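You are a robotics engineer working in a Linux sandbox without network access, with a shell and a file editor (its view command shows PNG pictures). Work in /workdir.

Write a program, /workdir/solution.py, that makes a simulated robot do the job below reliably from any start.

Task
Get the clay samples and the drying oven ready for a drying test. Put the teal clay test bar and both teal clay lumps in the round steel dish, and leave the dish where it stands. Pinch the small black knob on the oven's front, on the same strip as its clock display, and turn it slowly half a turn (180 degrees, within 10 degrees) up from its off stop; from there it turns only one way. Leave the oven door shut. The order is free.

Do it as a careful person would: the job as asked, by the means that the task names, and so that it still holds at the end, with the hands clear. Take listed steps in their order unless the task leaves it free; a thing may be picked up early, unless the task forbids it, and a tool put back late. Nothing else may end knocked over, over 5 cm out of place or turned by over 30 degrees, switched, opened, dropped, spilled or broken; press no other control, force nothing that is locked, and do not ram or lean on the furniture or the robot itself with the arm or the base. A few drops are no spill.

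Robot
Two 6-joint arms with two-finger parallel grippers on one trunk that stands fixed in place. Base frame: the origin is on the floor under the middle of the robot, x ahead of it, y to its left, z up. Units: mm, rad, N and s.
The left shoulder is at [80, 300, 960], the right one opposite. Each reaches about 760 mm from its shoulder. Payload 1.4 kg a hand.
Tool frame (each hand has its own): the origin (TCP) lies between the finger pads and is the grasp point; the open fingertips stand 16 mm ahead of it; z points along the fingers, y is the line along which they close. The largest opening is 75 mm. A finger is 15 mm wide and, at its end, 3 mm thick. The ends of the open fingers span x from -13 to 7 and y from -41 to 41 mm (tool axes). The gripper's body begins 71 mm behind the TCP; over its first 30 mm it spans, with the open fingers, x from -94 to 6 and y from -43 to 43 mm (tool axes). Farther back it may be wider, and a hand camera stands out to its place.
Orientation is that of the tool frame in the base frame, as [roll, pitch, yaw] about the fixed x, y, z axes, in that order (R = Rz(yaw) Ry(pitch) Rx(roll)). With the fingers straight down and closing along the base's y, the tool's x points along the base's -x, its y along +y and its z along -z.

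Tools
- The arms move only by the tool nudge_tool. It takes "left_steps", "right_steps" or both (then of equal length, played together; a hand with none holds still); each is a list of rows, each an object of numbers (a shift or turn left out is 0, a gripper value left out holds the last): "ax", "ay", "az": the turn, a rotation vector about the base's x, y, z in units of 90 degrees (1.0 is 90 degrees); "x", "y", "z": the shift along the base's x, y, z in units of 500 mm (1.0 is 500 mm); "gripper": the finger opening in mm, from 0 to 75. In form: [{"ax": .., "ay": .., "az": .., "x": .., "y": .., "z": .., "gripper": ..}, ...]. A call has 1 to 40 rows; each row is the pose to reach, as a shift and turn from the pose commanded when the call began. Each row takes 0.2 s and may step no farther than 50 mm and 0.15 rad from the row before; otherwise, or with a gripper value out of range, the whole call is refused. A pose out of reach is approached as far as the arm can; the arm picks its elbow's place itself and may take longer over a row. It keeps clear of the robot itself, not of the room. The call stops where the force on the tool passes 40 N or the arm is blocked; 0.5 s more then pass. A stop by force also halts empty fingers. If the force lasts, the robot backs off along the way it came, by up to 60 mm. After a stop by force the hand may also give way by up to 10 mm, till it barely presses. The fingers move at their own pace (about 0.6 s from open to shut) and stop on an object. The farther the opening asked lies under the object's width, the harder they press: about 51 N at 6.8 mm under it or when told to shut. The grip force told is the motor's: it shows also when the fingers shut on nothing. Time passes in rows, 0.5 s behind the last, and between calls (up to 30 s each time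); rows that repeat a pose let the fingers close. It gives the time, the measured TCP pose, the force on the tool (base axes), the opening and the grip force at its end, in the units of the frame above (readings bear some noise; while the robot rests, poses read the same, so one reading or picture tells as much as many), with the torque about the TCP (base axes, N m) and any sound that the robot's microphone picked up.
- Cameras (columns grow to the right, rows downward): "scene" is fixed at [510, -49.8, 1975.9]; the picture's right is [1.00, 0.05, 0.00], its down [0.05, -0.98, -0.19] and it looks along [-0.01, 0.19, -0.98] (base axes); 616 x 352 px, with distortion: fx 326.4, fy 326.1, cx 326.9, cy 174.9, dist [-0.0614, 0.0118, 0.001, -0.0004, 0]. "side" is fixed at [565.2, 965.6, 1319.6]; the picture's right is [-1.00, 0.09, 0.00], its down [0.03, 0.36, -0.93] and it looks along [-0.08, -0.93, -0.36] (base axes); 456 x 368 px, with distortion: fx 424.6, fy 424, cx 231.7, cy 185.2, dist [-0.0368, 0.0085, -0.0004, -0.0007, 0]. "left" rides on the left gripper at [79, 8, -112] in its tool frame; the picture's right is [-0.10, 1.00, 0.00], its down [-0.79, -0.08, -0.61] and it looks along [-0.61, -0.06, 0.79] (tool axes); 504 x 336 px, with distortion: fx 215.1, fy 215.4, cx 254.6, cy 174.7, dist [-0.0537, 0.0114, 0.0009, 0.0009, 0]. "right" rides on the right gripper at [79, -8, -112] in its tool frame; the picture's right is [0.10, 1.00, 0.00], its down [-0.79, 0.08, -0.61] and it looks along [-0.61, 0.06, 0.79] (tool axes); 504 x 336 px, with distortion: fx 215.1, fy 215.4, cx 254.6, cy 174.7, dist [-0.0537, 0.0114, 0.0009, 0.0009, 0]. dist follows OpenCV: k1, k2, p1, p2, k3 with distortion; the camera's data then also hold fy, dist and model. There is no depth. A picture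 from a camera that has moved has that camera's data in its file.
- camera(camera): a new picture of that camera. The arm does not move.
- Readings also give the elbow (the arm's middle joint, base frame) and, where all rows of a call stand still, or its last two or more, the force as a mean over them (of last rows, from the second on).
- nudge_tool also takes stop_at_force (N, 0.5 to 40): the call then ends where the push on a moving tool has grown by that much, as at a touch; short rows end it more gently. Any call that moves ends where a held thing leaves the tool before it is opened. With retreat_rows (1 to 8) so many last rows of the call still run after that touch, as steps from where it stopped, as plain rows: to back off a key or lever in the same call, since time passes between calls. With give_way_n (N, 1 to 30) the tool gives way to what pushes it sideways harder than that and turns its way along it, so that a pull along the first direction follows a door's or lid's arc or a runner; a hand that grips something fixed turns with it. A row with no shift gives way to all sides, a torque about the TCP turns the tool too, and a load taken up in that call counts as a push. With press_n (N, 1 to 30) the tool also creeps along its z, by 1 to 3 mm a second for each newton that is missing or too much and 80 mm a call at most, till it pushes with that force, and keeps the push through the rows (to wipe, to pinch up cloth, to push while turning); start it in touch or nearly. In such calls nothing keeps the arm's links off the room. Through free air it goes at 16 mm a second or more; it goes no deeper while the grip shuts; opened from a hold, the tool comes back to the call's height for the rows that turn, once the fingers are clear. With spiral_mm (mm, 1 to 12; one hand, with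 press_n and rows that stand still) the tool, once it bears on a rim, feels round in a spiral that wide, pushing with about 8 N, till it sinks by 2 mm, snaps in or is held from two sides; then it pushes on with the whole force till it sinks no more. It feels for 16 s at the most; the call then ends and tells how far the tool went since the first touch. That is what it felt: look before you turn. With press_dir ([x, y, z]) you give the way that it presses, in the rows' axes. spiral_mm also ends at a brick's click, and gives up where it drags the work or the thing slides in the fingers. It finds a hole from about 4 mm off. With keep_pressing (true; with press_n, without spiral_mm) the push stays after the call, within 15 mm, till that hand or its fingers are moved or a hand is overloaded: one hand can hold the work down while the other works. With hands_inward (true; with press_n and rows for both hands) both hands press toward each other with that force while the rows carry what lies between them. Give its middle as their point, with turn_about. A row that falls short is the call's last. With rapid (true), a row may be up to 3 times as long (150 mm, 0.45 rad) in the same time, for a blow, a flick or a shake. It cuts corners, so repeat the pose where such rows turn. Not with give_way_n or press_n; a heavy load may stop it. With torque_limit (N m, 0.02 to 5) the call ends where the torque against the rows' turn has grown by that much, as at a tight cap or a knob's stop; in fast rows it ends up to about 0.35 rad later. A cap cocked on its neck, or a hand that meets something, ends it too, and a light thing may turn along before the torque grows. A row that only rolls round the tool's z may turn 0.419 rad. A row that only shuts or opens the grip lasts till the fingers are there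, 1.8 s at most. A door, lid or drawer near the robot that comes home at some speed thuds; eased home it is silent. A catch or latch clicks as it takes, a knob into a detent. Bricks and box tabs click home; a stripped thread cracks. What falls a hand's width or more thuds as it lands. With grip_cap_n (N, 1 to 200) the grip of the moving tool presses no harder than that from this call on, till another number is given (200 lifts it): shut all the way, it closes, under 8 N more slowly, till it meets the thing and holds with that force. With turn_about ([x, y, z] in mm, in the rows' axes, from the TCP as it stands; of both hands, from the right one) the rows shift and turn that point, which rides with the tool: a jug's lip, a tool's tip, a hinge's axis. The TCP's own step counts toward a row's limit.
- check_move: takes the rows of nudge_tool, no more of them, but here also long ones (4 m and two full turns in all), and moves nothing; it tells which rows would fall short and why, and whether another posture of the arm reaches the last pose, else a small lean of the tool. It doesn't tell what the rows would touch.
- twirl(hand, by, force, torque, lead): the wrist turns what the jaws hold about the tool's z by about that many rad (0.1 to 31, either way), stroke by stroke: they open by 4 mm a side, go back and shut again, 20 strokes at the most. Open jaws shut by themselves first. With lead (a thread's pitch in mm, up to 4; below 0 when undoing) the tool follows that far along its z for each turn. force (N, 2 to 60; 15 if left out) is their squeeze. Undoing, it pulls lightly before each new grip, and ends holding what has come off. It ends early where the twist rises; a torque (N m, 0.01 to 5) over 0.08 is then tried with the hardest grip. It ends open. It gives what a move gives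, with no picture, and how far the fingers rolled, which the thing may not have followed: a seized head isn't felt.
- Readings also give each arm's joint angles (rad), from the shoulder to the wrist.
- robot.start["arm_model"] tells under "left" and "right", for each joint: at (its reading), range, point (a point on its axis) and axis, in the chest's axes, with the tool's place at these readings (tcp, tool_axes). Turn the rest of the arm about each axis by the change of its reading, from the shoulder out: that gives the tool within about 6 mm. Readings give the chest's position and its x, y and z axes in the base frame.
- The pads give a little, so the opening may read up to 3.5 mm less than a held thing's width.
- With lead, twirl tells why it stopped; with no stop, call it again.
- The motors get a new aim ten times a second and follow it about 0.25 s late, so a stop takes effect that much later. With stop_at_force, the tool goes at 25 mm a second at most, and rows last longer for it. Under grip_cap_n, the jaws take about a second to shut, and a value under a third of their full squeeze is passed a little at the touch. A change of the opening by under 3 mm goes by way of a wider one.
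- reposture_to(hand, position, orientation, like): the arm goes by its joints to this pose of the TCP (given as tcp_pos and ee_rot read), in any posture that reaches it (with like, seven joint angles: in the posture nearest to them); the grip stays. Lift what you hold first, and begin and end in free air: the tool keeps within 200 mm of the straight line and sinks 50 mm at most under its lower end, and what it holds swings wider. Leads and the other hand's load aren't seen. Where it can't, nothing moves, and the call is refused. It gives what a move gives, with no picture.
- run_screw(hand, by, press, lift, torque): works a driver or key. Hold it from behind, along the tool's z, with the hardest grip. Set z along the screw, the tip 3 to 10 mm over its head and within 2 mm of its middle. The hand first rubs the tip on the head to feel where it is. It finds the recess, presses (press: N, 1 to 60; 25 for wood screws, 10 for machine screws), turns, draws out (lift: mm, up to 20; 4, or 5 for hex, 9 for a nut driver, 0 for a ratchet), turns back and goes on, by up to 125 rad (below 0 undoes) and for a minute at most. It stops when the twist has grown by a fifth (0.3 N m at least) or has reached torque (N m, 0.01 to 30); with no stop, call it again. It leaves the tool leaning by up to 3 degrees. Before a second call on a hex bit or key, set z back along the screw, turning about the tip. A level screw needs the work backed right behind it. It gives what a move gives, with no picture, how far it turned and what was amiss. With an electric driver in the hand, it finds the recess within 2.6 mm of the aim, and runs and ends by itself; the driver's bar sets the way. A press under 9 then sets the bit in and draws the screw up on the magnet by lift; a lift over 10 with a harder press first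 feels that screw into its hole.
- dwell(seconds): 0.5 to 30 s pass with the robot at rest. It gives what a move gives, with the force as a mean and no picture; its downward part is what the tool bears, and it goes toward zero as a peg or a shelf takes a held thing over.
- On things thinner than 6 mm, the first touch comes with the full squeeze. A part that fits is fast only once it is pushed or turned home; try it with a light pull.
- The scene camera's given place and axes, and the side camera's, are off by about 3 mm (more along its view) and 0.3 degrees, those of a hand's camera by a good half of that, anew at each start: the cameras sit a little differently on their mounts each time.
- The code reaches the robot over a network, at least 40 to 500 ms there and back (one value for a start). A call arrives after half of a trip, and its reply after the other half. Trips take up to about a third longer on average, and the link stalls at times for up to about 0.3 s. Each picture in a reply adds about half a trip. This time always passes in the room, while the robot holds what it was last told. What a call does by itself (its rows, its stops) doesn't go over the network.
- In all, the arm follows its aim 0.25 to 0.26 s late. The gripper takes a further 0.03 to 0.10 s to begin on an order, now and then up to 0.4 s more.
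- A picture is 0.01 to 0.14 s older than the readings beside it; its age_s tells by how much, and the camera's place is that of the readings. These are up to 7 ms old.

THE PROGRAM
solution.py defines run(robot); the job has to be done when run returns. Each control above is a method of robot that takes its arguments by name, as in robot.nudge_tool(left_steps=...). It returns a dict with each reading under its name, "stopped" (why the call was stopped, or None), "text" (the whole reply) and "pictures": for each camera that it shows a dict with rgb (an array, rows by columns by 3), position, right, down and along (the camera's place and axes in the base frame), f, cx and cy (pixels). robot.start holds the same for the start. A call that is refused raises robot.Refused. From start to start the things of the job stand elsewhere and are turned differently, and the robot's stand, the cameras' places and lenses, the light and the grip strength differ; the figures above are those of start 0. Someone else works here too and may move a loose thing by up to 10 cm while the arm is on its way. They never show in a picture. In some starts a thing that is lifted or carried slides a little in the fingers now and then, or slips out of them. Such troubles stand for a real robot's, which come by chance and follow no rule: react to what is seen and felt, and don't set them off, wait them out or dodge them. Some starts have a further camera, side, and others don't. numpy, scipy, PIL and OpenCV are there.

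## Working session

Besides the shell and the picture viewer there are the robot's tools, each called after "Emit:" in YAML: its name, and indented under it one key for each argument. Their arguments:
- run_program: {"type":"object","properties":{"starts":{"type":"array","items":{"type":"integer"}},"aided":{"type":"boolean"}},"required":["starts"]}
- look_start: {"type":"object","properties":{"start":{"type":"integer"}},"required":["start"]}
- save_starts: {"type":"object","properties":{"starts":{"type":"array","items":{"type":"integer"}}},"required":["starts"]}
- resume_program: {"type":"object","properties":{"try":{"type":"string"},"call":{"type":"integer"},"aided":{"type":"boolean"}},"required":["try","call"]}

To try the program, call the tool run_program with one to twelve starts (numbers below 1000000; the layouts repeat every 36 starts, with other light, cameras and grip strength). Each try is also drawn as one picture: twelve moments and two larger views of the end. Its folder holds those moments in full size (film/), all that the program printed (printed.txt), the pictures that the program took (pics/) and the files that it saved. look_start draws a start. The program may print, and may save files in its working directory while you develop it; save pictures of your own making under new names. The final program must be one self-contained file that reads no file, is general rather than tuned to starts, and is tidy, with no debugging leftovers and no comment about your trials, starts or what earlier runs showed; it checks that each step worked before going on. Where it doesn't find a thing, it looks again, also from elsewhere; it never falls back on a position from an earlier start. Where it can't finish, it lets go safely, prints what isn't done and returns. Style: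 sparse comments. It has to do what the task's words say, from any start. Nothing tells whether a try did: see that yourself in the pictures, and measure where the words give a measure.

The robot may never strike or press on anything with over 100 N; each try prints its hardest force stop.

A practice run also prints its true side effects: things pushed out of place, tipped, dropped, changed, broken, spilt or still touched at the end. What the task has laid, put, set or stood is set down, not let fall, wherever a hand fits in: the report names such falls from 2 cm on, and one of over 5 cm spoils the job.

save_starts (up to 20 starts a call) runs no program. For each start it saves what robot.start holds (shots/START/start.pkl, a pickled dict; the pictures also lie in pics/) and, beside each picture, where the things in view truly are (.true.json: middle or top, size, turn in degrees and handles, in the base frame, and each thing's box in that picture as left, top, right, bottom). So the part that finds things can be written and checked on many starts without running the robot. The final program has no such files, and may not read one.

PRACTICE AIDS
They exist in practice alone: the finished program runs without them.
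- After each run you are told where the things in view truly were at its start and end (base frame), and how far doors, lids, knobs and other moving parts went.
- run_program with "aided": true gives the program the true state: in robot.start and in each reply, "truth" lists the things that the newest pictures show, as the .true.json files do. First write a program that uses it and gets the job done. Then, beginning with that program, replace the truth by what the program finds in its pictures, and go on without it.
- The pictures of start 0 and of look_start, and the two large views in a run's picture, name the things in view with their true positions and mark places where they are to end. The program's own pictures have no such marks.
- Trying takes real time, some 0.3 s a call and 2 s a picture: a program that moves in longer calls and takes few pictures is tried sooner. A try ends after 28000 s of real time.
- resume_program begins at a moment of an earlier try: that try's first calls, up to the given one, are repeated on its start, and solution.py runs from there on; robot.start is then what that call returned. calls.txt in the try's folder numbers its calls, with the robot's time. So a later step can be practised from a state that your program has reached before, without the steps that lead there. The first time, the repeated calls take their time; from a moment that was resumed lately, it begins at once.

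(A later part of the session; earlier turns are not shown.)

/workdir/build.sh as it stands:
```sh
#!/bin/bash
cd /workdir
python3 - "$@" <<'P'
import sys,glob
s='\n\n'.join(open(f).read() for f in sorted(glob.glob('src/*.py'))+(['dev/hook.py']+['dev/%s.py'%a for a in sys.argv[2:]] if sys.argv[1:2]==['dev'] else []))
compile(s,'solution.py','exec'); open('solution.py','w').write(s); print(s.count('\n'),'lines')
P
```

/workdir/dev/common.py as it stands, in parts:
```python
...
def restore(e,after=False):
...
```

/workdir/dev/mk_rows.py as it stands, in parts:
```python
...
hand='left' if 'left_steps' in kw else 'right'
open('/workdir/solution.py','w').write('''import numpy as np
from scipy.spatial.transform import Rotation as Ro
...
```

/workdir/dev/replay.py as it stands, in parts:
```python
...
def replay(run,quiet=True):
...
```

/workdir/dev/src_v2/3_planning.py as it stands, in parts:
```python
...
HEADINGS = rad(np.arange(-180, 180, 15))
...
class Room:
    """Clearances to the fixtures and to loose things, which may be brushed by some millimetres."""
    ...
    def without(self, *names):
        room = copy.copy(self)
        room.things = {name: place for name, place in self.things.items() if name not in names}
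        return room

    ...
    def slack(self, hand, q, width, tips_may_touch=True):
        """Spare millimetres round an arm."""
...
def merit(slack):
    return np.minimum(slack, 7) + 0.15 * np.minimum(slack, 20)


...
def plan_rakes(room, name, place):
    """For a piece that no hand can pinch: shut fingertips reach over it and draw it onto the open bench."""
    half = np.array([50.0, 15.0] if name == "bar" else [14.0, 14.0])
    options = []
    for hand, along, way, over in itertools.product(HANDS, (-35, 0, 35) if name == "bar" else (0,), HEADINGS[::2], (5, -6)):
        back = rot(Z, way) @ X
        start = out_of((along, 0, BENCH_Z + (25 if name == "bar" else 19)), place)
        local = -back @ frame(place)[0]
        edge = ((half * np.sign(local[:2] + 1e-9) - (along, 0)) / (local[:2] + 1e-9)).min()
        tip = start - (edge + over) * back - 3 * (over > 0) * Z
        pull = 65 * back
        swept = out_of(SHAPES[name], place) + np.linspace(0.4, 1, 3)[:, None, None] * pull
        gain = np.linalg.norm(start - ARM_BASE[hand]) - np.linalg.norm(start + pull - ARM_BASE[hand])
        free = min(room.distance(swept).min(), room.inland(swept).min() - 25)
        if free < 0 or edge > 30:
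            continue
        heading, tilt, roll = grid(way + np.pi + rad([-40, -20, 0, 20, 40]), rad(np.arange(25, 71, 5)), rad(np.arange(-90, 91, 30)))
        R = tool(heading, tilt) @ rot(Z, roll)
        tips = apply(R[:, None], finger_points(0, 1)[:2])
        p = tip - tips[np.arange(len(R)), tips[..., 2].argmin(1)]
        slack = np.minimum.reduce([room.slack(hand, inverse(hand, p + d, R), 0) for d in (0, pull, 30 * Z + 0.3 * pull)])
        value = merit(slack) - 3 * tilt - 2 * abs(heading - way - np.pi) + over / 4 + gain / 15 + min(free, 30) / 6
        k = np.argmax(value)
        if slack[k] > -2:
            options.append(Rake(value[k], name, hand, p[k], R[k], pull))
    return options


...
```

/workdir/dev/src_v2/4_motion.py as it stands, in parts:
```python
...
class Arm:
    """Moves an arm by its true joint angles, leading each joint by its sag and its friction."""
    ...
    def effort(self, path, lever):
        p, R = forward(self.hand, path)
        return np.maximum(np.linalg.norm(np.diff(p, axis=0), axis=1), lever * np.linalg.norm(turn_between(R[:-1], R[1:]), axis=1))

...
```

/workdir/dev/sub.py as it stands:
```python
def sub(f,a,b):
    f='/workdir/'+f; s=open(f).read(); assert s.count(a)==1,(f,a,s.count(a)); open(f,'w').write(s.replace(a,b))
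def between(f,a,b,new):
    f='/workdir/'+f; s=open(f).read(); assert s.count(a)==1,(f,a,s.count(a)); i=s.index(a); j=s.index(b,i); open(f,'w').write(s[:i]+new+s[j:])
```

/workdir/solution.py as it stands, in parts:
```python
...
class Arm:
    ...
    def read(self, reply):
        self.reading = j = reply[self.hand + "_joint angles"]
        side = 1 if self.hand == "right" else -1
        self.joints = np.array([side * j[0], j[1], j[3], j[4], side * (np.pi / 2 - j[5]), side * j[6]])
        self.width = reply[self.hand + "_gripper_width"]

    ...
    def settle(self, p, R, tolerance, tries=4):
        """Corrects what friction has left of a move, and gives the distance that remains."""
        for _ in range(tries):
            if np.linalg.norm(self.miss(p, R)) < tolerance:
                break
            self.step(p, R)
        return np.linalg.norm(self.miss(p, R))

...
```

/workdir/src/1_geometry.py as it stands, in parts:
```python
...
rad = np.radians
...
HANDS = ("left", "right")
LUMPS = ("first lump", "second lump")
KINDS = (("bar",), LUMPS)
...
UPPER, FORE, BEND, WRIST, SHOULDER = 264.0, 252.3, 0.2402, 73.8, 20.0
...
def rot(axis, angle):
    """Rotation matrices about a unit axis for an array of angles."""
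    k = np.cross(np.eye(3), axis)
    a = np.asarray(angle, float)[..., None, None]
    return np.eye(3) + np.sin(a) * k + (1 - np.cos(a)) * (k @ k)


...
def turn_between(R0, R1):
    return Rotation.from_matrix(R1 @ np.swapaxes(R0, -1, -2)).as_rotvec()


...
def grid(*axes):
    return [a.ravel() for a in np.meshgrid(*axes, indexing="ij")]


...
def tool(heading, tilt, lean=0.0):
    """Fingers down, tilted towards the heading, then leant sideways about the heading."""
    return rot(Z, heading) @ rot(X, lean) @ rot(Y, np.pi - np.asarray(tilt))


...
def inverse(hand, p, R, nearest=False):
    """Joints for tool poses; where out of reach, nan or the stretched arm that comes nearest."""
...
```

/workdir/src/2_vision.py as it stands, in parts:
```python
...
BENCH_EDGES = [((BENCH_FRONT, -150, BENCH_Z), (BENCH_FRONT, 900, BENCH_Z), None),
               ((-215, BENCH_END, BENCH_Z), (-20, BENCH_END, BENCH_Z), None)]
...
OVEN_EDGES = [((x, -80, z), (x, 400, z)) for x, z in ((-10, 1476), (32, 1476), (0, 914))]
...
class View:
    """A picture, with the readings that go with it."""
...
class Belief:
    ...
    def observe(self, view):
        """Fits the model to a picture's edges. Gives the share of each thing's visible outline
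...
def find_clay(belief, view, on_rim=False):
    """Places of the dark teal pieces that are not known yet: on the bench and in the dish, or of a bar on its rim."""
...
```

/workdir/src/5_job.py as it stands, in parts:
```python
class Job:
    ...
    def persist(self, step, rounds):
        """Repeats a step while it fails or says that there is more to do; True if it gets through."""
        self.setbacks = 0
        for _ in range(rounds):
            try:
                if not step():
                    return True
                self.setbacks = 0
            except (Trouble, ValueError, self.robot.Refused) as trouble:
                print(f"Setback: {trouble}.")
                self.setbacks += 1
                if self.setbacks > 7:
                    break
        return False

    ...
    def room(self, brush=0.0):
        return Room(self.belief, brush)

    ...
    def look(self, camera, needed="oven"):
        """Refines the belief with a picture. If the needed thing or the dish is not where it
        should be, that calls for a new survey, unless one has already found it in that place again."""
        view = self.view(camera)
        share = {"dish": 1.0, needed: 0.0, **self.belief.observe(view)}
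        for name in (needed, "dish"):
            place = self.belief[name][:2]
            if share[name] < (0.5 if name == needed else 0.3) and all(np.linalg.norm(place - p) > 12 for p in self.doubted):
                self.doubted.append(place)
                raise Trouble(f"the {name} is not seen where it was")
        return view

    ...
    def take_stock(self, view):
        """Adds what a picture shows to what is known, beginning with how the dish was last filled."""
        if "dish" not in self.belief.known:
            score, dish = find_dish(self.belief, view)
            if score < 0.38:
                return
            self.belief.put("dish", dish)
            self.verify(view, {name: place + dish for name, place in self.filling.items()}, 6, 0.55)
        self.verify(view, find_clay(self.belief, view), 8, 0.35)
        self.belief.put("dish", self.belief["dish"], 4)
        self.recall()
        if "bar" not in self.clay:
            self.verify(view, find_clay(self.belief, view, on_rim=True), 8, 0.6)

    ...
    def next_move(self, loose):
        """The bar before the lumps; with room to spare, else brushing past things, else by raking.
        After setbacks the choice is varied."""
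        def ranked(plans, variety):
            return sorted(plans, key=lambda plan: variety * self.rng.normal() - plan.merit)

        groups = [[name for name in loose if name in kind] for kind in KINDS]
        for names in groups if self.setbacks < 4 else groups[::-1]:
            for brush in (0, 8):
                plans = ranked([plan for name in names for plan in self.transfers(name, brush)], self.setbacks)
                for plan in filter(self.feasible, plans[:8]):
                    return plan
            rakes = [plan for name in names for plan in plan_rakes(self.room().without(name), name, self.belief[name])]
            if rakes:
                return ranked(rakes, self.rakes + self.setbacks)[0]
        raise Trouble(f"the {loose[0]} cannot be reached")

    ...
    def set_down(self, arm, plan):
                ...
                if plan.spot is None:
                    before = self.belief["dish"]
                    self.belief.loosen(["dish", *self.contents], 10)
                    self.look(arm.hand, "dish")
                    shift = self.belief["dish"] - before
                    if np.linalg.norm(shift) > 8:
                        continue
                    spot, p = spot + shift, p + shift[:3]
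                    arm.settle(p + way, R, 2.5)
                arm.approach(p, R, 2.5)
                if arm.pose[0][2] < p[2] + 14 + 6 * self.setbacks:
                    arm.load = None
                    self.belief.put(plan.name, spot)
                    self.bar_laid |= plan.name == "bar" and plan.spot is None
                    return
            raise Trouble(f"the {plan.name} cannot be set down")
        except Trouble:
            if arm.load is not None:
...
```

Emit:
run_program:
  starts: [0,3,4,5,7,8,9,10,13,14,20,24]
  aided: true

```text
start 0: the program ran to its end; ended at 123 s after 65 calls; force stops 0; side effects: none; picture: runs/038_start0/film.png
truly, at the start (base frame, mm): clay test bar middle [668.0, 248.0, 912.0], turned -40.0 degrees; steel parts dish middle [623.0, 13.0, 921.0], turned -36.0 degrees; clay lump middle [560.0, 253.0, 909.0], turned -79.0 degrees; clay lump middle [607.0, 454.0, 910.0], turned 19.0 degrees; drying oven heat dial middle [704.0, -190.0, 972.0], turned to 0.0 degrees (shut 0.0, open 270.0); bench scale tare button middle [776.0, 470.0, 964.0], slid to -0.0 (shut 0.0, open 2.0)
truly, at the end (base frame, mm): clay test bar middle [631.0, 12.0, 926.0], turned -30.0 degrees; steel parts dish middle [623.0, 13.0, 921.0], turned -36.0 degrees; clay lump middle [560.0, 253.0, 909.0], turned -79.0 degrees; clay lump middle [607.0, 454.0, 910.0], turned 19.0 degrees; drying oven heat dial middle [704.0, -190.0, 972.0], turned to 0.0 degrees (shut 0.0, open 270.0); bench scale tare button middle [776.0, 470.0, 964.0], slid to -0.0 (shut 0.0, open 2.0)
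truly, parts that move: drying oven heat dial turns from 0 (shut) to 270 (open) degrees: 0 at the start, 0 to 0 on the way, 0 at the end; bench scale tare button slides from 0 (shut) to 2 (open) mm: -0 at the start, -0 to -0 on the way, -0 at the end; drying oven door turns from 0 (shut) to 110 (open) degrees: 0 at the start, 0 to 0 on the way, 0 at the end

start 3: the program ran to its end; ended at 137 s after 64 calls; force stops 0; side effects: none; picture: runs/038_start3/film.png
truly, at the start (base frame, mm): clay test bar middle [583.0, 104.0, 912.0], turned -157.0 degrees; steel parts dish middle [581.0, -92.0, 921.0], turned -20.0 degrees; clay lump middle [655.0, 350.0, 909.0], turned 9.0 degrees; clay lump middle [667.0, 223.0, 910.0], turned 109.0 degrees; drying oven heat dial middle [704.0, -190.0, 972.0], turned to 0.0 degrees (shut 0.0, open 270.0); bench scale tare button middle [776.0, 470.0, 964.0], slid to -0.0 (shut 0.0, open 2.0)
truly, at the end (base frame, mm): clay test bar middle [597.0, -92.0, 926.0], turned -90.0 degrees; steel parts dish middle [581.0, -92.0, 921.0], turned -20.0 degrees; clay lump middle [655.0, 350.0, 909.0], turned 9.0 degrees; clay lump middle [667.0, 223.0, 910.0], turned 109.0 degrees; drying oven heat dial middle [704.0, -190.0, 972.0], turned to 0.0 degrees (shut 0.0, open 270.0); bench scale tare button middle [776.0, 470.0, 964.0], slid to -0.0 (shut 0.0, open 2.0)
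truly, parts that move: drying oven heat dial turns from 0 (shut) to 270 (open) degrees: 0 at the start, 0 to 0 on the way, 0 at the end; bench scale tare button slides from 0 (shut) to 2 (open) mm: -0 at the start, -0 to -0 on the way, -0 at the end; drying oven door turns from 0 (shut) to 110 (open) degrees: 0 at the start, 0 to 0 on the way, 0 at the end

start 4: the program ran to its end; ended at 115 s after 62 calls; force stops 0; side effects: test bar tipped; picture: runs/038_start4/film.png
truly, at the start (base frame, mm): clay test bar middle [538.0, 26.0, 912.0], turned 9.0 degrees; steel parts dish middle [575.0, -222.0, 921.0], turned 8.0 degrees; clay lump middle [646.0, 281.0, 909.0], turned 76.0 degrees; clay lump middle [653.0, 147.0, 910.0], turned 129.0 degrees; drying oven heat dial middle [704.0, -190.0, 972.0], turned to 0.0 degrees (shut 0.0, open 270.0); bench scale tare button middle [776.0, 470.0, 964.0], slid to -0.0 (shut 0.0, open 2.0)
truly, at the end (base frame, mm): clay test bar middle [572.0, -223.0, 926.0], turned -1.0 degrees; steel parts dish middle [575.0, -222.0, 921.0], turned 8.0 degrees; clay lump middle [646.0, 281.0, 909.0], turned 76.0 degrees; clay lump middle [653.0, 147.0, 910.0], turned 129.0 degrees; drying oven heat dial middle [704.0, -190.0, 972.0], turned to 0.0 degrees (shut 0.0, open 270.0); bench scale tare button middle [776.0, 470.0, 964.0], slid to -0.0 (shut 0.0, open 2.0)
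truly, parts that move: drying oven heat dial turns from 0 (shut) to 270 (open) degrees: 0 at the start, 0 to 0 on the way, 0 at the end; bench scale tare button slides from 0 (shut) to 2 (open) mm: -0 at the start, -0 to -0 on the way, -0 at the end; drying oven door turns from 0 (shut) to 110 (open) degrees: 0 at the start, 0 to 0 on the way, 0 at the end

start 5: the program ran to its end; ended at 656 s after 311 calls; force stops 0; side effects: test bar tipped; test bar was dropped, not set down; picture: runs/038_start5/film.png
truly, at the start (base frame, mm): clay test bar middle [587.0, 85.0, 912.0], turned 172.0 degrees; steel parts dish middle [620.0, -86.0, 921.0], turned -59.0 degrees; clay lump middle [553.0, 180.0, 909.0], turned 146.0 degrees; clay lump middle [543.0, 289.0, 910.0], turned 82.0 degrees; drying oven heat dial middle [704.0, -290.0, 972.0], turned to 0.0 degrees (shut 0.0, open 270.0); bench scale tare button middle [776.0, 370.0, 964.0], slid to -0.0 (shut 0.0, open 2.0)
truly, at the end (base frame, mm): clay test bar middle [197.0, -60.0, 58.0], turned -94.0 degrees; steel parts dish middle [620.0, -83.0, 921.0], turned -60.0 degrees; clay lump middle [662.0, -89.0, 923.0], turned 146.0 degrees; clay lump middle [623.0, -44.0, 924.0], turned 30.0 degrees; drying oven heat dial middle [704.0, -290.0, 972.0], turned to 0.0 degrees (shut 0.0, open 270.0); bench scale tare button middle [776.0, 370.0, 964.0], slid to -0.0 (shut 0.0, open 2.0); bench scale middle [920.0, 430.0, 1110.0], turned -90.0 degrees; drying oven door middle [721.0, -133.0, 1255.0], turned to 0.0 degrees (shut 0.0, open 110.0)
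truly, parts that move: drying oven heat dial turns from 0 (shut) to 270 (open) degrees: 0 at the start, 0 to 0 on the way, 0 at the end; bench scale tare button slides from 0 (shut) to 2 (open) mm: -0 at the start, -0 to -0 on the way, -0 at the end; drying oven door turns from 0 (shut) to 110 (open) degrees: 0 at the start, 0 to 0 on the way, 0 at the end

start 7: the program ran to its end; ended at 195 s after 109 calls; force stops 0; side effects: none; picture: runs/038_start7/film.png
truly, at the start (base frame, mm): clay test bar middle [673.0, 202.0, 912.0], turned 5.0 degrees; steel parts dish middle [626.0, -132.0, 921.0], turned -102.0 degrees; clay lump middle [565.0, 181.0, 909.0], turned -49.0 degrees; clay lump middle [572.0, 332.0, 910.0], turned -50.0 degrees; drying oven heat dial middle [704.0, -240.0, 972.0], turned to 0.0 degrees (shut 0.0, open 270.0)
truly, at the end (base frame, mm): clay test bar middle [629.0, -109.0, 926.0], turned -1.0 degrees; steel parts dish middle [628.0, -125.0, 921.0], turned -109.0 degrees; clay lump middle [565.0, 181.0, 909.0], turned -49.0 degrees; clay lump middle [572.0, 332.0, 910.0], turned -50.0 degrees; drying oven heat dial middle [704.0, -240.0, 972.0], turned to 0.0 degrees (shut 0.0, open 270.0); bench scale tare button middle [776.0, 420.0, 964.0], slid to -0.0 (shut 0.0, open 2.0); drying oven door middle [721.0, -83.0, 1255.0], turned to 0.0 degrees (shut 0.0, open 110.0)
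truly, parts that move: drying oven heat dial turns from 0 (shut) to 270 (open) degrees: 0 at the start, 0 to 0 on the way, 0 at the end; drying oven door turns from 0 (shut) to 110 (open) degrees: 0 at the start, 0 to 0 on the way, 0 at the end; bench scale tare button slides from 0 (shut) to 2 (open) mm: -0 at the start, -0 to -0 on the way, -0 at the end

start 8: the program ran to its end; ended at 158 s after 86 calls; force stops 0; side effects: none; picture: runs/038_start8/film.png
truly, at the start (base frame, mm): clay test bar middle [560.0, 6.0, 912.0], turned 117.0 degrees; steel parts dish middle [607.0, -194.0, 921.0], turned 56.0 degrees; clay lump middle [644.0, 118.0, 909.0], turned 149.0 degrees; clay lump middle [685.0, 326.0, 910.0], turned -49.0 degrees; drying oven heat dial middle [704.0, -190.0, 972.0], turned to 0.0 degrees (shut 0.0, open 270.0); bench scale tare button middle [776.0, 470.0, 964.0], slid to -0.0 (shut 0.0, open 2.0)
truly, at the end (base frame, mm): clay test bar middle [603.0, -191.0, 926.0], turned 175.0 degrees; steel parts dish middle [607.0, -194.0, 921.0], turned 56.0 degrees; clay lump middle [644.0, 118.0, 909.0], turned 149.0 degrees; clay lump middle [685.0, 326.0, 910.0], turned -49.0 degrees; drying oven heat dial middle [704.0, -190.0, 972.0], turned to 0.0 degrees (shut 0.0, open 270.0); bench scale tare button middle [776.0, 470.0, 964.0], slid to -0.0 (shut 0.0, open 2.0)
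truly, parts that move: drying oven heat dial turns from 0 (shut) to 270 (open) degrees: 0 at the start, 0 to 0 on the way, 0 at the end; bench scale tare button slides from 0 (shut) to 2 (open) mm: -0 at the start, -0 to -0 on the way, -0 at the end; drying oven door turns from 0 (shut) to 110 (open) degrees: 0 at the start, 0 to 0 on the way, 0 at the end

start 9: the program ran to its end; ended at 106 s after 66 calls; force stops 0; side effects: none; picture: runs/038_start9/film.png
truly, at the start (base frame, mm): clay test bar middle [541.0, 47.0, 912.0], turned 174.0 degrees; steel parts dish middle [583.0, -180.0, 921.0], turned 153.0 degrees; clay lump middle [513.0, 203.0, 909.0], turned 113.0 degrees; clay lump middle [656.0, 355.0, 910.0], turned -139.0 degrees; drying oven heat dial middle [704.0, -290.0, 972.0], turned to 0.0 degrees (shut 0.0, open 270.0); bench scale tare button middle [776.0, 370.0, 964.0], slid to -0.0 (shut 0.0, open 2.0)
truly, at the end (base frame, mm): clay test bar middle [577.0, -187.0, 926.0], turned -147.0 degrees; steel parts dish middle [583.0, -180.0, 921.0], turned 153.0 degrees; clay lump middle [513.0, 203.0, 909.0], turned 113.0 degrees; clay lump middle [656.0, 355.0, 910.0], turned -139.0 degrees; drying oven heat dial middle [704.0, -290.0, 972.0], turned to 0.0 degrees (shut 0.0, open 270.0); bench scale tare button middle [776.0, 370.0, 964.0], slid to -0.0 (shut 0.0, open 2.0); drying oven door middle [721.0, -133.0, 1255.0], turned to 0.0 degrees (shut 0.0, open 110.0)
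truly, parts that move: drying oven heat dial turns from 0 (shut) to 270 (open) degrees: 0 at the start, 0 to 0 on the way, 0 at the end; bench scale tare button slides from 0 (shut) to 2 (open) mm: -0 at the start, -0 to -0 on the way, -0 at the end; drying oven door turns from 0 (shut) to 110 (open) degrees: 0 at the start, 0 to 0 on the way, 0 at the end

start 10: the program ran to its end; ended at 123 s after 65 calls; force stops 0; side effects: none; picture: runs/038_start10/film.png
truly, at the start (base frame, mm): clay test bar middle [524.0, 119.0, 912.0], turned -143.0 degrees; steel parts dish middle [585.0, -75.0, 921.0], turned 160.0 degrees; clay lump middle [616.0, 245.0, 909.0], turned 103.0 degrees; clay lump middle [667.0, 224.0, 910.0], turned -86.0 degrees; drying oven heat dial middle [704.0, -190.0, 972.0], turned to 0.0 degrees (shut 0.0, open 270.0); bench scale tare button middle [776.0, 470.0, 964.0], slid to -0.0 (shut 0.0, open 2.0)
truly, at the end (base frame, mm): clay test bar middle [586.0, -54.0, 926.0], turned 175.0 degrees; steel parts dish middle [584.0, -75.0, 921.0], turned 159.0 degrees; clay lump middle [616.0, 245.0, 909.0], turned 103.0 degrees; clay lump middle [667.0, 224.0, 910.0], turned -86.0 degrees; drying oven heat dial middle [704.0, -190.0, 972.0], turned to 0.0 degrees (shut 0.0, open 270.0); bench scale tare button middle [776.0, 470.0, 964.0], slid to -0.0 (shut 0.0, open 2.0)
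truly, parts that move: drying oven heat dial turns from 0 (shut) to 270 (open) degrees: 0 at the start, 0 to 0 on the way, 0 at the end; bench scale tare button slides from 0 (shut) to 2 (open) mm: -0 at the start, -0 to -0 on the way, -0 at the end; drying oven door turns from 0 (shut) to 110 (open) degrees: 0 at the start, 0 to 0 on the way, 0 at the end

start 13: the program ran to its end; ended at 149 s after 87 calls; force stops 0; side effects: none; picture: runs/038_start13/film.png
truly, at the start (base frame, mm): clay test bar middle [567.0, 109.0, 912.0], turned 178.0 degrees; steel parts dish middle [574.0, -164.0, 921.0], turned 150.0 degrees; clay lump middle [604.0, 29.0, 909.0], turned -29.0 degrees; clay lump middle [683.0, 295.0, 910.0], turned 130.0 degrees; drying oven heat dial middle [704.0, -240.0, 972.0], turned to 0.0 degrees (shut 0.0, open 270.0); bench scale tare button middle [776.0, 420.0, 964.0], slid to -0.0 (shut 0.0, open 2.0)
truly, at the end (base frame, mm): clay test bar middle [580.0, -146.0, 926.0], turned 165.0 degrees; steel parts dish middle [574.0, -164.0, 921.0], turned 150.0 degrees; clay lump middle [604.0, 29.0, 909.0], turned -29.0 degrees; clay lump middle [683.0, 295.0, 910.0], turned 130.0 degrees; drying oven heat dial middle [704.0, -240.0, 972.0], turned to 0.0 degrees (shut 0.0, open 270.0); bench scale tare button middle [776.0, 420.0, 964.0], slid to -0.0 (shut 0.0, open 2.0); drying oven door middle [721.0, -83.0, 1255.0], turned to 0.0 degrees (shut 0.0, open 110.0)
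truly, parts that move: drying oven heat dial turns from 0 (shut) to 270 (open) degrees: 0 at the start, 0 to 0 on the way, 0 at the end; bench scale tare button slides from 0 (shut) to 2 (open) mm: -0 at the start, -0 to -0 on the way, -0 at the end; drying oven door turns from 0 (shut) to 110 (open) degrees: 0 at the start, 0 to 0 on the way, 0 at the end

start 14: the program ran to its end; ended at 110 s after 72 calls; force stops 0; side effects: clay test bar was let fall 2 cm into its place; picture: runs/038_start14/film.png
truly, at the start (base frame, mm): clay test bar middle [514.0, -104.0, 912.0], turned 66.0 degrees; steel parts dish middle [635.0, -315.0, 921.0], turned -162.0 degrees; clay lump middle [612.0, -54.0, 909.0], turned 123.0 degrees; clay lump middle [681.0, 8.0, 910.0], turned -97.0 degrees; drying oven heat dial middle [704.0, -340.0, 972.0], turned to 0.0 degrees (shut 0.0, open 270.0)
truly, at the end (base frame, mm): clay test bar middle [627.0, -313.0, 926.0], turned -16.0 degrees; steel parts dish middle [636.0, -314.0, 921.0], turned -161.0 degrees; clay lump middle [612.0, -54.0, 909.0], turned 123.0 degrees; clay lump middle [681.0, 8.0, 910.0], turned -97.0 degrees; drying oven heat dial middle [704.0, -340.0, 972.0], turned to 0.0 degrees (shut 0.0, open 270.0); bench scale tare button middle [776.0, 320.0, 964.0], slid to -0.0 (shut 0.0, open 2.0); drying oven door middle [721.0, -183.0, 1255.0], turned to 0.0 degrees (shut 0.0, open 110.0)
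truly, parts that move: drying oven heat dial turns from 0 (shut) to 270 (open) degrees: 0 at the start, 0 to 0 on the way, 0 at the end; drying oven door turns from 0 (shut) to 110 (open) degrees: 0 at the start, 0 to 0 on the way, 0 at the end; bench scale tare button slides from 0 (shut) to 2 (open) mm: -0 at the start, -0 to -0 on the way, -0 at the end

start 20: the program ran to its end; ended at 100 s after 57 calls; force stops 0; side effects: none; picture: runs/038_start20/film.png
truly, at the start (base frame, mm): clay test bar middle [623.0, -74.0, 912.0], turned -27.0 degrees; steel parts dish middle [561.0, -334.0, 921.0], turned 160.0 degrees; clay lump middle [531.0, -104.0, 909.0], turned 81.0 degrees; clay lump middle [542.0, 100.0, 910.0], turned 147.0 degrees; drying oven heat dial middle [704.0, -290.0, 972.0], turned to 0.0 degrees (shut 0.0, open 270.0)
truly, at the end (base frame, mm): clay test bar middle [563.0, -325.0, 926.0], turned 15.0 degrees; steel parts dish middle [561.0, -334.0, 921.0], turned 160.0 degrees; clay lump middle [531.0, -104.0, 909.0], turned 81.0 degrees; clay lump middle [542.0, 100.0, 910.0], turned 147.0 degrees; drying oven heat dial middle [704.0, -290.0, 972.0], turned to 0.0 degrees (shut 0.0, open 270.0); bench scale tare button middle [776.0, 370.0, 964.0], slid to -0.0 (shut 0.0, open 2.0); drying oven door middle [721.0, -133.0, 1255.0], turned to 0.0 degrees (shut 0.0, open 110.0)
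truly, parts that move: drying oven heat dial turns from 0 (shut) to 270 (open) degrees: 0 at the start, 0 to 0 on the way, 0 at the end; drying oven door turns from 0 (shut) to 110 (open) degrees: 0 at the start, 0 to 0 on the way, 0 at the end; bench scale tare button slides from 0 (shut) to 2 (open) mm: -0 at the start, -0 to -0 on the way, -0 at the end

start 24: the program ran to its end; ended at 113 s after 62 calls; force stops 0; side effects: none; picture: runs/038_start24/film.png
truly, at the start (base frame, mm): clay test bar middle [673.0, -1.0, 912.0], turned -150.0 degrees; steel parts dish middle [684.0, -216.0, 921.0], turned 75.0 degrees; clay lump middle [565.0, 168.0, 909.0], turned -31.0 degrees; clay lump middle [662.0, 250.0, 910.0], turned -44.0 degrees; drying oven heat dial middle [754.0, -240.0, 972.0], turned to 0.0 degrees (shut 0.0, open 270.0)
truly, at the end (base frame, mm): clay test bar middle [690.0, -231.0, 926.0], turned -162.0 degrees; steel parts dish middle [684.0, -216.0, 921.0], turned 75.0 degrees; clay lump middle [565.0, 168.0, 909.0], turned -31.0 degrees; clay lump middle [662.0, 250.0, 910.0], turned -44.0 degrees; drying oven heat dial middle [754.0, -240.0, 972.0], turned to -0.0 degrees (shut 0.0, open 270.0)
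truly, parts that move: drying oven heat dial turns from 0 (shut) to 270 (open) degrees: 0 at the start, 0 to 0 on the way, -0 at the end; drying oven door turns from 0 (shut) to 110 (open) degrees: 0 at the start, 0 to 0 on the way, 0 at the end
```

```bash
cd /workdir && for r in 0 3 4 5 7 8 9 10 13 14 20 24; do echo "== $r"; sed -n '/DROP case/,$p' runs/038_start$r/trace.txt | grep -A1 "DROP case\|survey() ->\|^Setback\|set_down(.*h-\?[0-9]* \[.*)$" | grep "DROP\|survey() ->\|^Setback\|TRUE\|set_down" | sed -E 's/ (dish|firs|seco|oven):\[[^]]*\]//g; s/ lump[01]\[[^]]*\]//g; s/ dish\[[^]]*\]//; s/ +/ /g; s/\(np.float64.*//' | cut -c1-110 | head -12 | tr '\n' '|'; echo; done
```

```text
== 0
Setback? DROP case 90 66 |Setback: imitated slip.| #34 survey() -> None {bar:[581.5 -25.2 134.6 42. 0. ]} in []| TRUE bar[577.0, -31.0, 954.0, -46.0, 0]| #65 survey() -> None {bar:[635.5 18.4 -29.5 13. 0. ]} in [bar]| TRUE bar[631.0, 12.0, 926.0, -30.0, 0]|
== 3
Setback? DROP case 45 62 |Setback: the right hand has lost its load.| #34 survey() -> None {bar:[579.5 39. 30.9 0. 0. ]} in []| TRUE bar[576.0, 34.0, 912.0, -149.0, 0]| #64 survey() -> None {bar:[601.7 -87. 89.8 13. 0. ]} in [bar]| TRUE bar[597.0, -92.0, 926.0, -90.0, 0]|
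== 4
Setback? DROP case 60 70 |Setback: imitated slip.| #35 survey() -> None {bar:[528.7 -88.9 16.4 0. 0. ]} in []| TRUE bar[532.0, -94.0, 912.0, 17.0, 180]| #62 survey() -> None {bar:[ 570.9 -217.1 -0.6 13. 0. ]} in [bar]| TRUE bar[572.0, -223.0, 926.0, -1.0, 180]|
== 5
Setback? DROP case 0 84 |Setback: imitated slip.| #64 survey() -> None {dish:[618.4 -80.7 0. 0. 0. ]} in []| TRUE bar[197.0, -60.0, 58.0, -94.0, 180]|Setback: the right hand has lost its load.| #107 survey() -> None {dish:[618.4 -80.7 0. 0. 0. ]} in []| TRUE bar[197.0, -60.0, 58.0, -94.0, 180]|Setback: the right arm was stopped (stopped in row 4 (right hand): the held thing left the tool; the commanded| #147 survey() -> None {bar:[493. 137.5 49.6 0. 0. ]} in []| TRUE bar[197.0, -60.0, 58.0, -94.0, 180]|Setback: the bar is not seen where it was.| #164 survey() -> None {bar:[495.1 136.6 35.3 0. 0. ]} in []|
== 7
Setback? DROP case 60 70 |Setback: imitated slip.| #57 survey() -> None {bar:[589.7 -15.9 17. 0. 0. ]} in []| TRUE bar[594.0, -18.0, 915.0, 17.0, 90]|#69 t125 set_down(right T(25.1 bar right t38 l54 s-15 o26 h17 [626.1 101.1 0.3 0. 0. ]))| #81 survey() -> None {bar:[628.4 100.5 3.5 0. 0. ]} in []| TRUE bar[633.0, 98.0, 912.0, 4.0, 0]| #109 survey() -> None {bar:[ 625.1 -108. -0.4 13. 0. ]} in [bar]| TRUE bar[629.0, -109.0, 926.0, -1.0, 0]|
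== 8
Setback? DROP case 45 62 |Setback: imitated slip.| #61 survey() -> None {bar:[ 571.6 -152.9 8.9 27. 20.2]} in []| TRUE bar[571.0, -158.0, 946.0, -172.0, 25]| #86 survey() -> None {bar:[ 602.2 -184.5 -4.9 13. 0. ]} in [bar]| TRUE bar[603.0, -191.0, 926.0, 175.0, 0]|
== 9
Setback? DROP case 90 66 |Setback: imitated slip.| #34 survey() -> None {bar:[ 584.7 -112. 3.7 26.8 -16.4]} in []| TRUE bar[583.0, -111.0, 954.0, -180.0, 0]| #66 survey() -> None {bar:[ 577.7 -185.1 33.7 13. 0. ]} in [bar]| TRUE bar[577.0, -187.0, 926.0, -147.0, 0]|
== 10
Setback? DROP case 45 62 |Setback: imitated slip.| #38 survey() -> None {bar:[597. -21.3 25.2 33.6 -22.6]} in []| TRUE bar[596.0, -25.0, 947.0, -156.0, 26]| #65 survey() -> None {bar:[587.1 -50.4 -5.3 13. 0. ]} in [bar]| TRUE bar[586.0, -54.0, 926.0, 175.0, 0]|
== 13
Setback? DROP case 75 66 |Setback: imitated slip.| #39 survey() -> None {bar:[556.2 -44.4 161.8 0. 0. ]} in []| TRUE bar[556.0, -51.0, 915.0, 163.0, 90]|#49 t83 set_down(right T(25.1 bar right t38 l54 s-15 o26 h342 [ 599.8 -292.7 -0.3 0. 0. ]))| #62 survey() -> None {bar:[ 593.3 -297.5 156.1 0. 0. ]} in []| TRUE bar[593.0, -305.0, 912.0, 156.0, 0]| #87 survey() -> None {bar:[ 581.6 -139.1 -14.4 13. 0. ]} in [bar]| TRUE bar[580.0, -146.0, 926.0, 165.0, 0]|
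== 14
Setback? DROP case 30 78 |Setback: imitated slip.| #32 survey() -> None {bar:[ 543.2 -287.5 16.6 0. 0. ]} in []| TRUE bar[541.0, -291.0, 940.0, 16.0, 37]|Setback: the bar is not seen where it was.| #39 survey() -> None {bar:[ 543.8 -288. 16.1 0. 0. ]} in []| TRUE bar[541.0, -291.0, 940.0, 16.0, 37]| #72 survey() -> None {bar:[ 629.8 -313.3 -15.9 13. 0. ]} in [bar]| TRUE bar[627.0, -313.0, 926.0, -16.0, 0]|
== 20
Setback? DROP case 0 58 |Setback: imitated slip.| #36 survey() -> None {bar:[ 514. -309.7 146.8 31.9 -24.2]} in []| TRUE bar[516.0, -308.0, 947.0, -32.0, 26]| #57 survey() -> None {bar:[ 561.4 -326.3 14.9 13. 0. ]} in [bar]| TRUE bar[563.0, -325.0, 926.0, 15.0, 0]|
== 24
Setback? DROP case 0 58 |Setback: imitated slip.| #35 survey() -> None {bar:[ 641.3 -232.5 35.8 31.2 25.6]} in []| TRUE bar[642.0, -240.0, 946.0, -144.0, 24]| #62 survey() -> None {bar:[ 688.9 -223.4 18. 13. 0. ]} in [bar]| TRUE bar[690.0, -231.0, 926.0, -162.0, 0]|
```

```bash
cd /workdir && cat > dev/t_height.py <<'E'
import pickle,glob,numpy as np,sys
np.set_printoptions(precision=1,suppress=True,linewidth=170)
H=[]
for f in sorted(glob.glob('runs/0*/log.pkl')):
    if int(f[5:8]) not in (22,29,30,31,32,34): continue
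    log=pickle.load(open(f,'rb')); dish=None; best={}
    for name,kw,rd in log:
        T=rd.get('truth') or []
        for t in T:
            if 'dish' in t['name']: dish=np.array(t['centre'])
        for k,t in enumerate(t for t in T if 'lump' in t['name']):
            c=np.array(t['centre'])
            if dish is not None and np.linalg.norm(c[:2]-dish[:2])<55 and c[2]>945:
                key=tuple(np.round(t.get('size',[0])))
                best[key]=max(best.get(key,0),c[2]-923.5)
    H+=list(best.values())
print(np.sort(H))
E
python3 dev/t_height.py; grep -h "let fall" -r runs/*/ --include=*.txt | head
```

```text
[45.5 45.5 45.5 45.5 45.5 46.5 46.5 46.5 47.5 47.5 47.5 47.5 48.5 48.5 48.5 49.5 49.5 50.5 50.5 51.5 65.5]
```

```bash
cd /workdir && cat > dev/t_height.py <<'E'
import pickle,glob,numpy as np,sys
np.set_printoptions(precision=1,suppress=True,linewidth=170)
for f in sorted(glob.glob('runs/0*/log.pkl')):
    if int(f[5:8]) not in map(int,sys.argv[1:]): continue
    log=pickle.load(open(f,'rb')); dish=None; out=''; last=-9
    for i,(name,kw,rd) in enumerate(log):
        T=rd.get('truth') or []
        for t in T:
            if 'dish' in t['name']: dish=np.array(t['centre'])
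        for k,t in enumerate(t for t in T if 'lump' in t['name']):
            c=np.array(t['centre'])
            if dish is not None and np.linalg.norm(c[:2]-dish[:2])<55 and c[2]>945:
                out+=(' | ' if i>last+1 else ' ')+('c' if name=='camera' else '')+'%d'%(c[2]-923.5); last=i
    print(f[5:-8],out)
E
python3 dev/t_height.py 16 19 22 32 34 | cut -c1-170 | awk 'NF>1'
```

```text
016_start1  | 45 c45 47 45 34 | 39 c39 41 33 23
016_start11  | 37 c37 44 37 43 23 32 | 28 | 43 43 37 25 25 25 25 41 c41 45 39 46 43 34 25 25 25 25 46 c46 41 33 25 25 25 25 24 24 | 40 c40 40 43 29 25 25 25 25 25 25 41 c
016_start15  | 48 c48 40 c40 50 46 34 30 | 47 c47 35 25
016_start16  | 42 c42 44 27 40 36 26 | 42 c42 48 48 47 43 32 | 40 c40 47 40 30
016_start17  | 37 c37 34 46 36 37 24 25 | 43 c43 49 41 40 44 37 23 24 23 23 42 c43 45 39 27
016_start18  | 42 c43 47 38 27 | 45 c45 49 41 52 30
016_start19  | 40 c40 39 51 38 52 37 42 31 | 43 c42 32 43 33 | 32 40 c40 34 39 39 51 35 43 25 | 29 30
016_start24  | 40 c40 43 30 | 41 c41 43 32 25 25 25 24 41 c41 47 47 37 28 25 25 25 24 24 24 44 c44 32 22
016_start3  | 34 c34 46 38 41 31 | 30 c30 35 26
016_start30  | 43 c43 44 30 27 30 31 22 | 45 c45 34
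016_start4  | 43 c43 45 35 23 | 47 c47 45 36 25
019_start0  | 42 c42 40 40 43 35 26 | 42 c42 38 44 32 24
019_start10  | 34 c34 36 41 36 42 23 31 | 40 c40 42 47 41 27 23
019_start11  | 45 c45 26 40 29 | 40 27 24
019_start12  | 40 c40 44 36 28 | 41 c41 42 33
019_start13  | 42 c42 41 28 | 40 c40 | 44 c44 44 30 33 26
019_start17  | 36 c36 38 c38 | 39 c37 43 40 50 40 | 23 34 | 45 c45 34 48 52 35 | 26
019_start20  | 42 c42 41 29 | 46 c45 45 33 25
019_start5  | 46 c46 41 45 39 | 24 | 44 c44 49 44 47 37 22 | 28
019_start6  | 41 c41 43 44 36 23 23 22 22 22 | 44 c44 45 36 25 | 44 c44 42 31 | 41 c41 29 43 53 48 36 31 22 22 | 46 c46 48 36 53 39 25 23 25
019_start7  | 39 c39 40 c40 50 53 47 | 39 27 | 46 c46 41 42 44 29 24 32 24
019_start8  | 46 c46 41 45 38 22 23 | 46 c46 48 47 37 47 40 27 22
019_start9  | 43 c43 | 37 c37 45 33 55 36 23 | 44 c44 41 37 40 39 | 34 24
022_start21  | 42 c42 43 34 | 42 c42 40 41 45 42 26
022_start22  | 44 c44 39 42 48 36 31 | 45 45 40 39 31
022_start23  | 36 c35 38 30 | 40 c40 46 39 29
022_start25  | 45 c45 39 36 47 36 25 | 45 c44 44 36 26
022_start26  | 45 c45 43 34 22 | 46 c46 45 30 27
022_start27  | 42 c42 43 48 41 29 | 42 c42 45 39 41 36 23
022_start29  | 45 c45 | 25 25 25 25 25 c25 25 c25 25 25 25 c25 25 c25 25 c25 25 25 25 c25 25 25 25 c25 25 c25 25 25 c25 25 c25 25 25 25 c25 25 c25 25 c25 25 25 25 c25 25 
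022_start31  | 49 c49 47 41 32 | 48 c48 41 42 36 23
022_start32  | 46 c46 40 35 28 | 46 c46 44 34
022_start33  | 42 c42 40 29 24 | 47 c47 46 36 25 25
022_start34  | 42 c42 39 c39 51 37 49 37 28 | 42 c42 43 34 35 36 31
022_start35  | 47 c47 46 34 36 28 | 40 c40 43 26 30 | 30
032_start11  | 39 c39 42 36 41 42 | 36 28 | 39 c39 42 34 26 25 25 25 41 c41 45 36
032_start17  | 32 c32 34 40 47 33 23 | 28 c28 | 36 c36 40 45 43 43 26 36 32 32
032_start27  | 34 c34 45 c45 42 36 24 | 50 c50 45 35 24
034_start1  | 43 c43 43 36 | 40 c40 45 38 22
034_start12  | 50 c50 45 37 23 | 43 c43 41 28 23 23
034_start22  | 43 c43 45 38 | 38 c38 39 42 33
034_start33  | 46 c46 41 41 43 39 28 | 48 c48 49 34 35 34 25
```

```bash
cd /workdir && python3 - <<'E'
import sys; sys.path.insert(0,'dev')
from sub import *
sub('src/5_job.py','''                    arm.settle(p + way, R, 2.5)
''','''                    arm.settle(p + 0.9 * way, R, 2.5)
''')
E
./build.sh && python3 - <<'E'
import ast,re,collections
s=open('/workdir/solution.py').read(); t=ast.parse(s)
words=collections.Counter(re.findall(r'[A-Za-z_]\w*',re.sub(r'""".*?"""|#.*','',s,flags=re.S if 0 else 0)))
defs=set()
for n in ast.walk(t):
    if isinstance(n,(ast.FunctionDef,ast.ClassDef)): defs.add(n.name)
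    elif isinstance(n,ast.Name) and isinstance(n.ctx,ast.Store): defs.add(n.id)
    elif isinstance(n,ast.Attribute) and isinstance(n.ctx,ast.Store): defs.add(n.attr)
    elif isinstance(n,(ast.Import,ast.ImportFrom)): defs|={a.asname or a.name for a in n.names}
print('once:',[d for d in defs if words[d]<2])
for f in ast.walk(t):
    if isinstance(f,ast.FunctionDef):
        st={n.id for n in ast.walk(f) if isinstance(n,ast.Name) and isinstance(n.ctx,ast.Store)}|{a.arg for a in f.args.args}
        ld={n.id for n in ast.walk(f) if isinstance(n,ast.Name) and isinstance(n.ctx,ast.Load)}
        if st-ld-{'_','self'}: print(f.name,st-ld-{'_','self'})
attrs_st={n.attr for n in ast.walk(t) if isinstance(n,ast.Attribute) and isinstance(n.ctx,ast.Store)}
attrs_ld={n.attr for n in ast.walk(t) if isinstance(n,ast.Attribute) and isinstance(n.ctx,ast.Load)}
print('attrs never read',attrs_st-attrs_ld)
print('long',[(i+1,len(l)) for i,l in enumerate(s.split('\n')) if len(l)>125])
print([l for l in s.split('\n') if '#' in l or 'open(' in l or 'truth' in l or 'print(' in l])
E
```

```text
1609 lines
once: ['__getitem__']
attrs never read set()
long [(504, 135), (957, 132), (1123, 130), (1214, 133)]
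["# The workplace in the oven's frame: origin on the floor under the knob's root, x into the oven.", '# Joints in this order: azimuth, shoulder, elbow, wrist pitch, wrist swing, roll.', "# A finger's outline in the tool frame: x, z and its thickness there.", '# The rest of the hand as spheres: x, y, z, radius.', '# Straight edges: their ends, and the way to the darker side where there is one.', '        # Near full stretch a lag of the elbow hardly shifts the tool and is no sign of friction.', '                print(f"Setback: {trouble}.")', '    # Looking', '    # Moving', '    # The clay', '            # A bar that has fallen in may lie on its side.', '    # The knob', '        print("Not done: the clay is not in the dish and the knob is not turned, as the oven was not found.")', '        print(f"Not done: the knob stands at about {np.degrees(job.belief.knob_angle):.0f} degrees instead of 180.")', '        print("Not done: not seen in the dish are the", ", the ".join(n for n in CLAY if n not in job.contents) + ".")', '        print("Not done: the hands could not be drawn back.")']
```

```bash
cd /workdir && awk 'length>120{print FILENAME":"FNR": "$0}' src/*.py
```

```text
src/2_vision.py:300:         share = {n: hit[clear & (names == n)].mean() for n in set(names) if (clear & (names == n)).sum() >= (20 if n == "oven" else 8)}
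src/2_vision.py:340:     edges = [(a, b, n, False) for (a, b, _), n in zip(BENCH_EDGES, (45, 14))] + [(a, b, 12, False) for a, b in OVEN_EDGES]
src/2_vision.py:429:         core, edge = (depth < -2) / np.sum(depth < -2), ((depth > 7) & (depth < 15)) / np.sum((depth > 7) & (depth < 15))
src/3_planning.py:265:     for hand, along, way, over in itertools.product(HANDS, (-35, 0, 35) if name == "bar" else (0,), HEADINGS[::2], (5, -6)):
src/3_planning.py:277:         heading, tilt, roll = grid(way + np.pi + rad([-40, -20, 0, 20, 40]), rad(np.arange(25, 71, 5)), rad(np.arange(-90, 91, 30)))
src/3_planning.py:281:         slack = np.minimum.reduce([room.slack(hand, inverse(hand, p + d, R), 0) for d in (0, pull, 30 * Z + 0.3 * pull)])
src/4_motion.py:86:             parts = max(self.effort(pair, 330)[0] / 45, 5 * np.ptp(1 / np.sin((np.maximum(pair[:, 2], 0.45) - BEND) / 2)))
src/4_motion.py:113:         return np.maximum(np.linalg.norm(np.diff(p, axis=0), axis=1), lever * np.linalg.norm(turn_between(R[:-1], R[1:]), axis=1))
src/5_job.py:40:         joints, widths, loads = ({hand: getattr(arm, key) for hand, arm in self.arms.items()} for key in ("joints", "width", "load"))
src/5_job.py:50:             if share[name] < (0.5 if name == needed else 0.3) and all(np.linalg.norm(place - p) > 12 for p in self.doubted):
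```

```bash
cd /workdir && python3 - <<'E'
import sys; sys.path.insert(0,'dev')
from sub import *
sub('src/2_vision.py','''        share = {n: hit[clear & (names == n)].mean() for n in set(names) if (clear & (names == n)).sum() >= (20 if n == "oven" else 8)}
''','''        hits = {name: hit[clear & (names == name)] for name in set(names)}
        share = {name: found.mean() for name, found in hits.items() if len(found) >= (20 if name == "oven" else 8)}
''')
sub('src/2_vision.py','''    edges = [(a, b, n, False) for (a, b, _), n in zip(BENCH_EDGES, (45, 14))] + [(a, b, 12, False) for a, b in OVEN_EDGES]
''','''    edges = [(a, b, n, False) for (a, b, _), n in zip(BENCH_EDGES, (45, 14))]
    edges += [(a, b, 12, False) for a, b in OVEN_EDGES]
''')
sub('src/2_vision.py','''        core, edge = (depth < -2) / np.sum(depth < -2), ((depth > 7) & (depth < 15)) / np.sum((depth > 7) & (depth < 15))
''','''        core, edge = (mask / mask.sum() for mask in (depth < -2, (depth > 7) & (depth < 15)))
''')
sub('src/3_planning.py','''    options = []
    for hand, along, way, over in itertools.product(HANDS, (-35, 0, 35) if name == "bar" else (0,), HEADINGS[::2], (5, -6)):
''','''    touches, options = (-35, 0, 35) if name == "bar" else (0,), []
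    for hand, along, way, over in itertools.product(HANDS, touches, HEADINGS[::2], (5, -6)):
''')
sub('src/3_planning.py','''        heading, tilt, roll = grid(way + np.pi + rad([-40, -20, 0, 20, 40]), rad(np.arange(25, 71, 5)), rad(np.arange(-90, 91, 30)))
        R = tool(heading, tilt) @ rot(Z, roll)
''','''        turn, tilt, roll = rad(grid(range(-40, 41, 20), range(25, 71, 5), range(-90, 91, 30)))
        R = tool(way + np.pi + turn, tilt) @ rot(Z, roll)
''')
sub('src/3_planning.py','''        slack = np.minimum.reduce([room.slack(hand, inverse(hand, p + d, R), 0) for d in (0, pull, 30 * Z + 0.3 * pull)])
        value = merit(slack) - 3 * tilt - 2 * abs(heading - way - np.pi) + over''','''        slack = np.min([room.slack(hand, inverse(hand, p + d, R), 0) for d in (0, pull, 30 * Z + 0.3 * pull)], 0)
        value = merit(slack) - 3 * tilt - 2 * abs(turn) + over''')
sub('src/4_motion.py','''            parts = max(self.effort(pair, 330)[0] / 45, 5 * np.ptp(1 / np.sin((np.maximum(pair[:, 2], 0.45) - BEND) / 2)))
''','''            stretch = 1 / np.sin((np.maximum(pair[:, 2], 0.45) - BEND) / 2)
            parts = max(self.effort(pair, 330)[0] / 45, 5 * np.ptp(stretch))
''')
sub('src/4_motion.py','''        return np.maximum(np.linalg.norm(np.diff(p, axis=0), axis=1), lever * np.linalg.norm(turn_between(R[:-1], R[1:]), axis=1))
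''','''        return np.linalg.norm([np.diff(p, axis=0), lever * turn_between(R[:-1], R[1:])], axis=2).max(0)
''')
sub('src/5_job.py','''        joints, widths, loads = ({hand: getattr(arm, key) for hand, arm in self.arms.items()} for key in ("joints", "width", "load"))
        return View(camera, picture, joints, widths, loads)
''','''        state = [{hand: getattr(arm, key) for hand, arm in self.arms.items()} for key in ("joints", "width", "load")]
        return View(camera, picture, *state)
''')
sub('src/5_job.py','''            place = self.belief[name][:2]
            if share[name] < (0.5 if name == needed else 0.3) and all(np.linalg.norm(place - p) > 12 for p in self.doubted):
''','''            place, least = self.belief[name][:2], 0.5 if name == needed else 0.3
            if share[name] < least and all(np.linalg.norm(place - p) > 12 for p in self.doubted):
''')
sub('src/5_job.py','(Trouble, ValueError, self.robot.Refused)','(Trouble, ValueError, cv2.error, self.robot.Refused)')
E
awk 'length>120{print FILENAME":"FNR": "$0}' src/*.py; cd dev; cat > t_same.py <<'E'
from common import *
import common
old={}; exec('\n\n'.join(open(f).read() for f in sorted(glob.glob('/workdir/dev/src_v2/*.py'))),old)
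e=[e for e in replay('037_start217') if e['n']==91][-1]
b,v=restore(e,True)
for name in ('second lump',):
    A=plan_rakes(Room(b).without(name),name,b[name]); B=old['plan_rakes'](Room(b).without(name),name,b[name])
    print(len(A),len(B),np.allclose([a.merit for a in A],[a.merit for a in B]),np.allclose([a.p for a in A],[a.p for a in B]))
place=np.array([660,250,0.3,0,0.])
A=plan_rakes(Room(b).without('bar'),'bar',place); B=old['plan_rakes'](Room(b).without('bar'),'bar',place); print(len(A),len(B),np.allclose([a.merit for a in A],[a.merit for a in B]))
class S: hand='left'
q=np.random.rand(5,6); print(np.allclose(Arm.effort(S,q,300),old['Arm'].effort(S,q,300)))
b.known={'oven','dish'}; print(find_clay(b,v),old['find_clay'](b,v))
b1,v=restore(e); b2,v=restore(e); print(b1.observe(v),old['Belief'].observe(b2,v))
E
python3 t_same.py; cd ..; ./build.sh
```

```text
18 18 True True
32 32 True
True
{'bar': array([596.05, -53.13,   2.75,  13.  ,   0.  ]), 'first lump': array([643.8 ,  68.97,   0.  ,   0.  ,   0.  ]), 'second lump': array([552.13, -91.22,   0.  ,  13.  ,   0.  ])} {'bar': array([596.05, -53.13,   2.75,  13.  ,   0.  ]), 'first lump': array([643.8 ,  68.97,   0.  ,   0.  ,   0.  ]), 'second lump': array([552.13, -91.22,   0.  ,  13.  ,   0.  ])}
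{np.str_('second lump'): np.float64(1.0), np.str_('oven'): np.float64(1.0), np.str_('bar'): np.float64(0.9310344827586207), np.str_('dish'): np.float64(0.9342105263157895), np.str_('first lump'): np.float64(1.0)} {np.str_('second lump'): np.float64(1.0), np.str_('oven'): np.float64(1.0), np.str_('bar'): np.float64(0.9310344827586207), np.str_('dish'): np.float64(0.9342105263157895), np.str_('first lump'): np.float64(1.0)}
1612 lines
```

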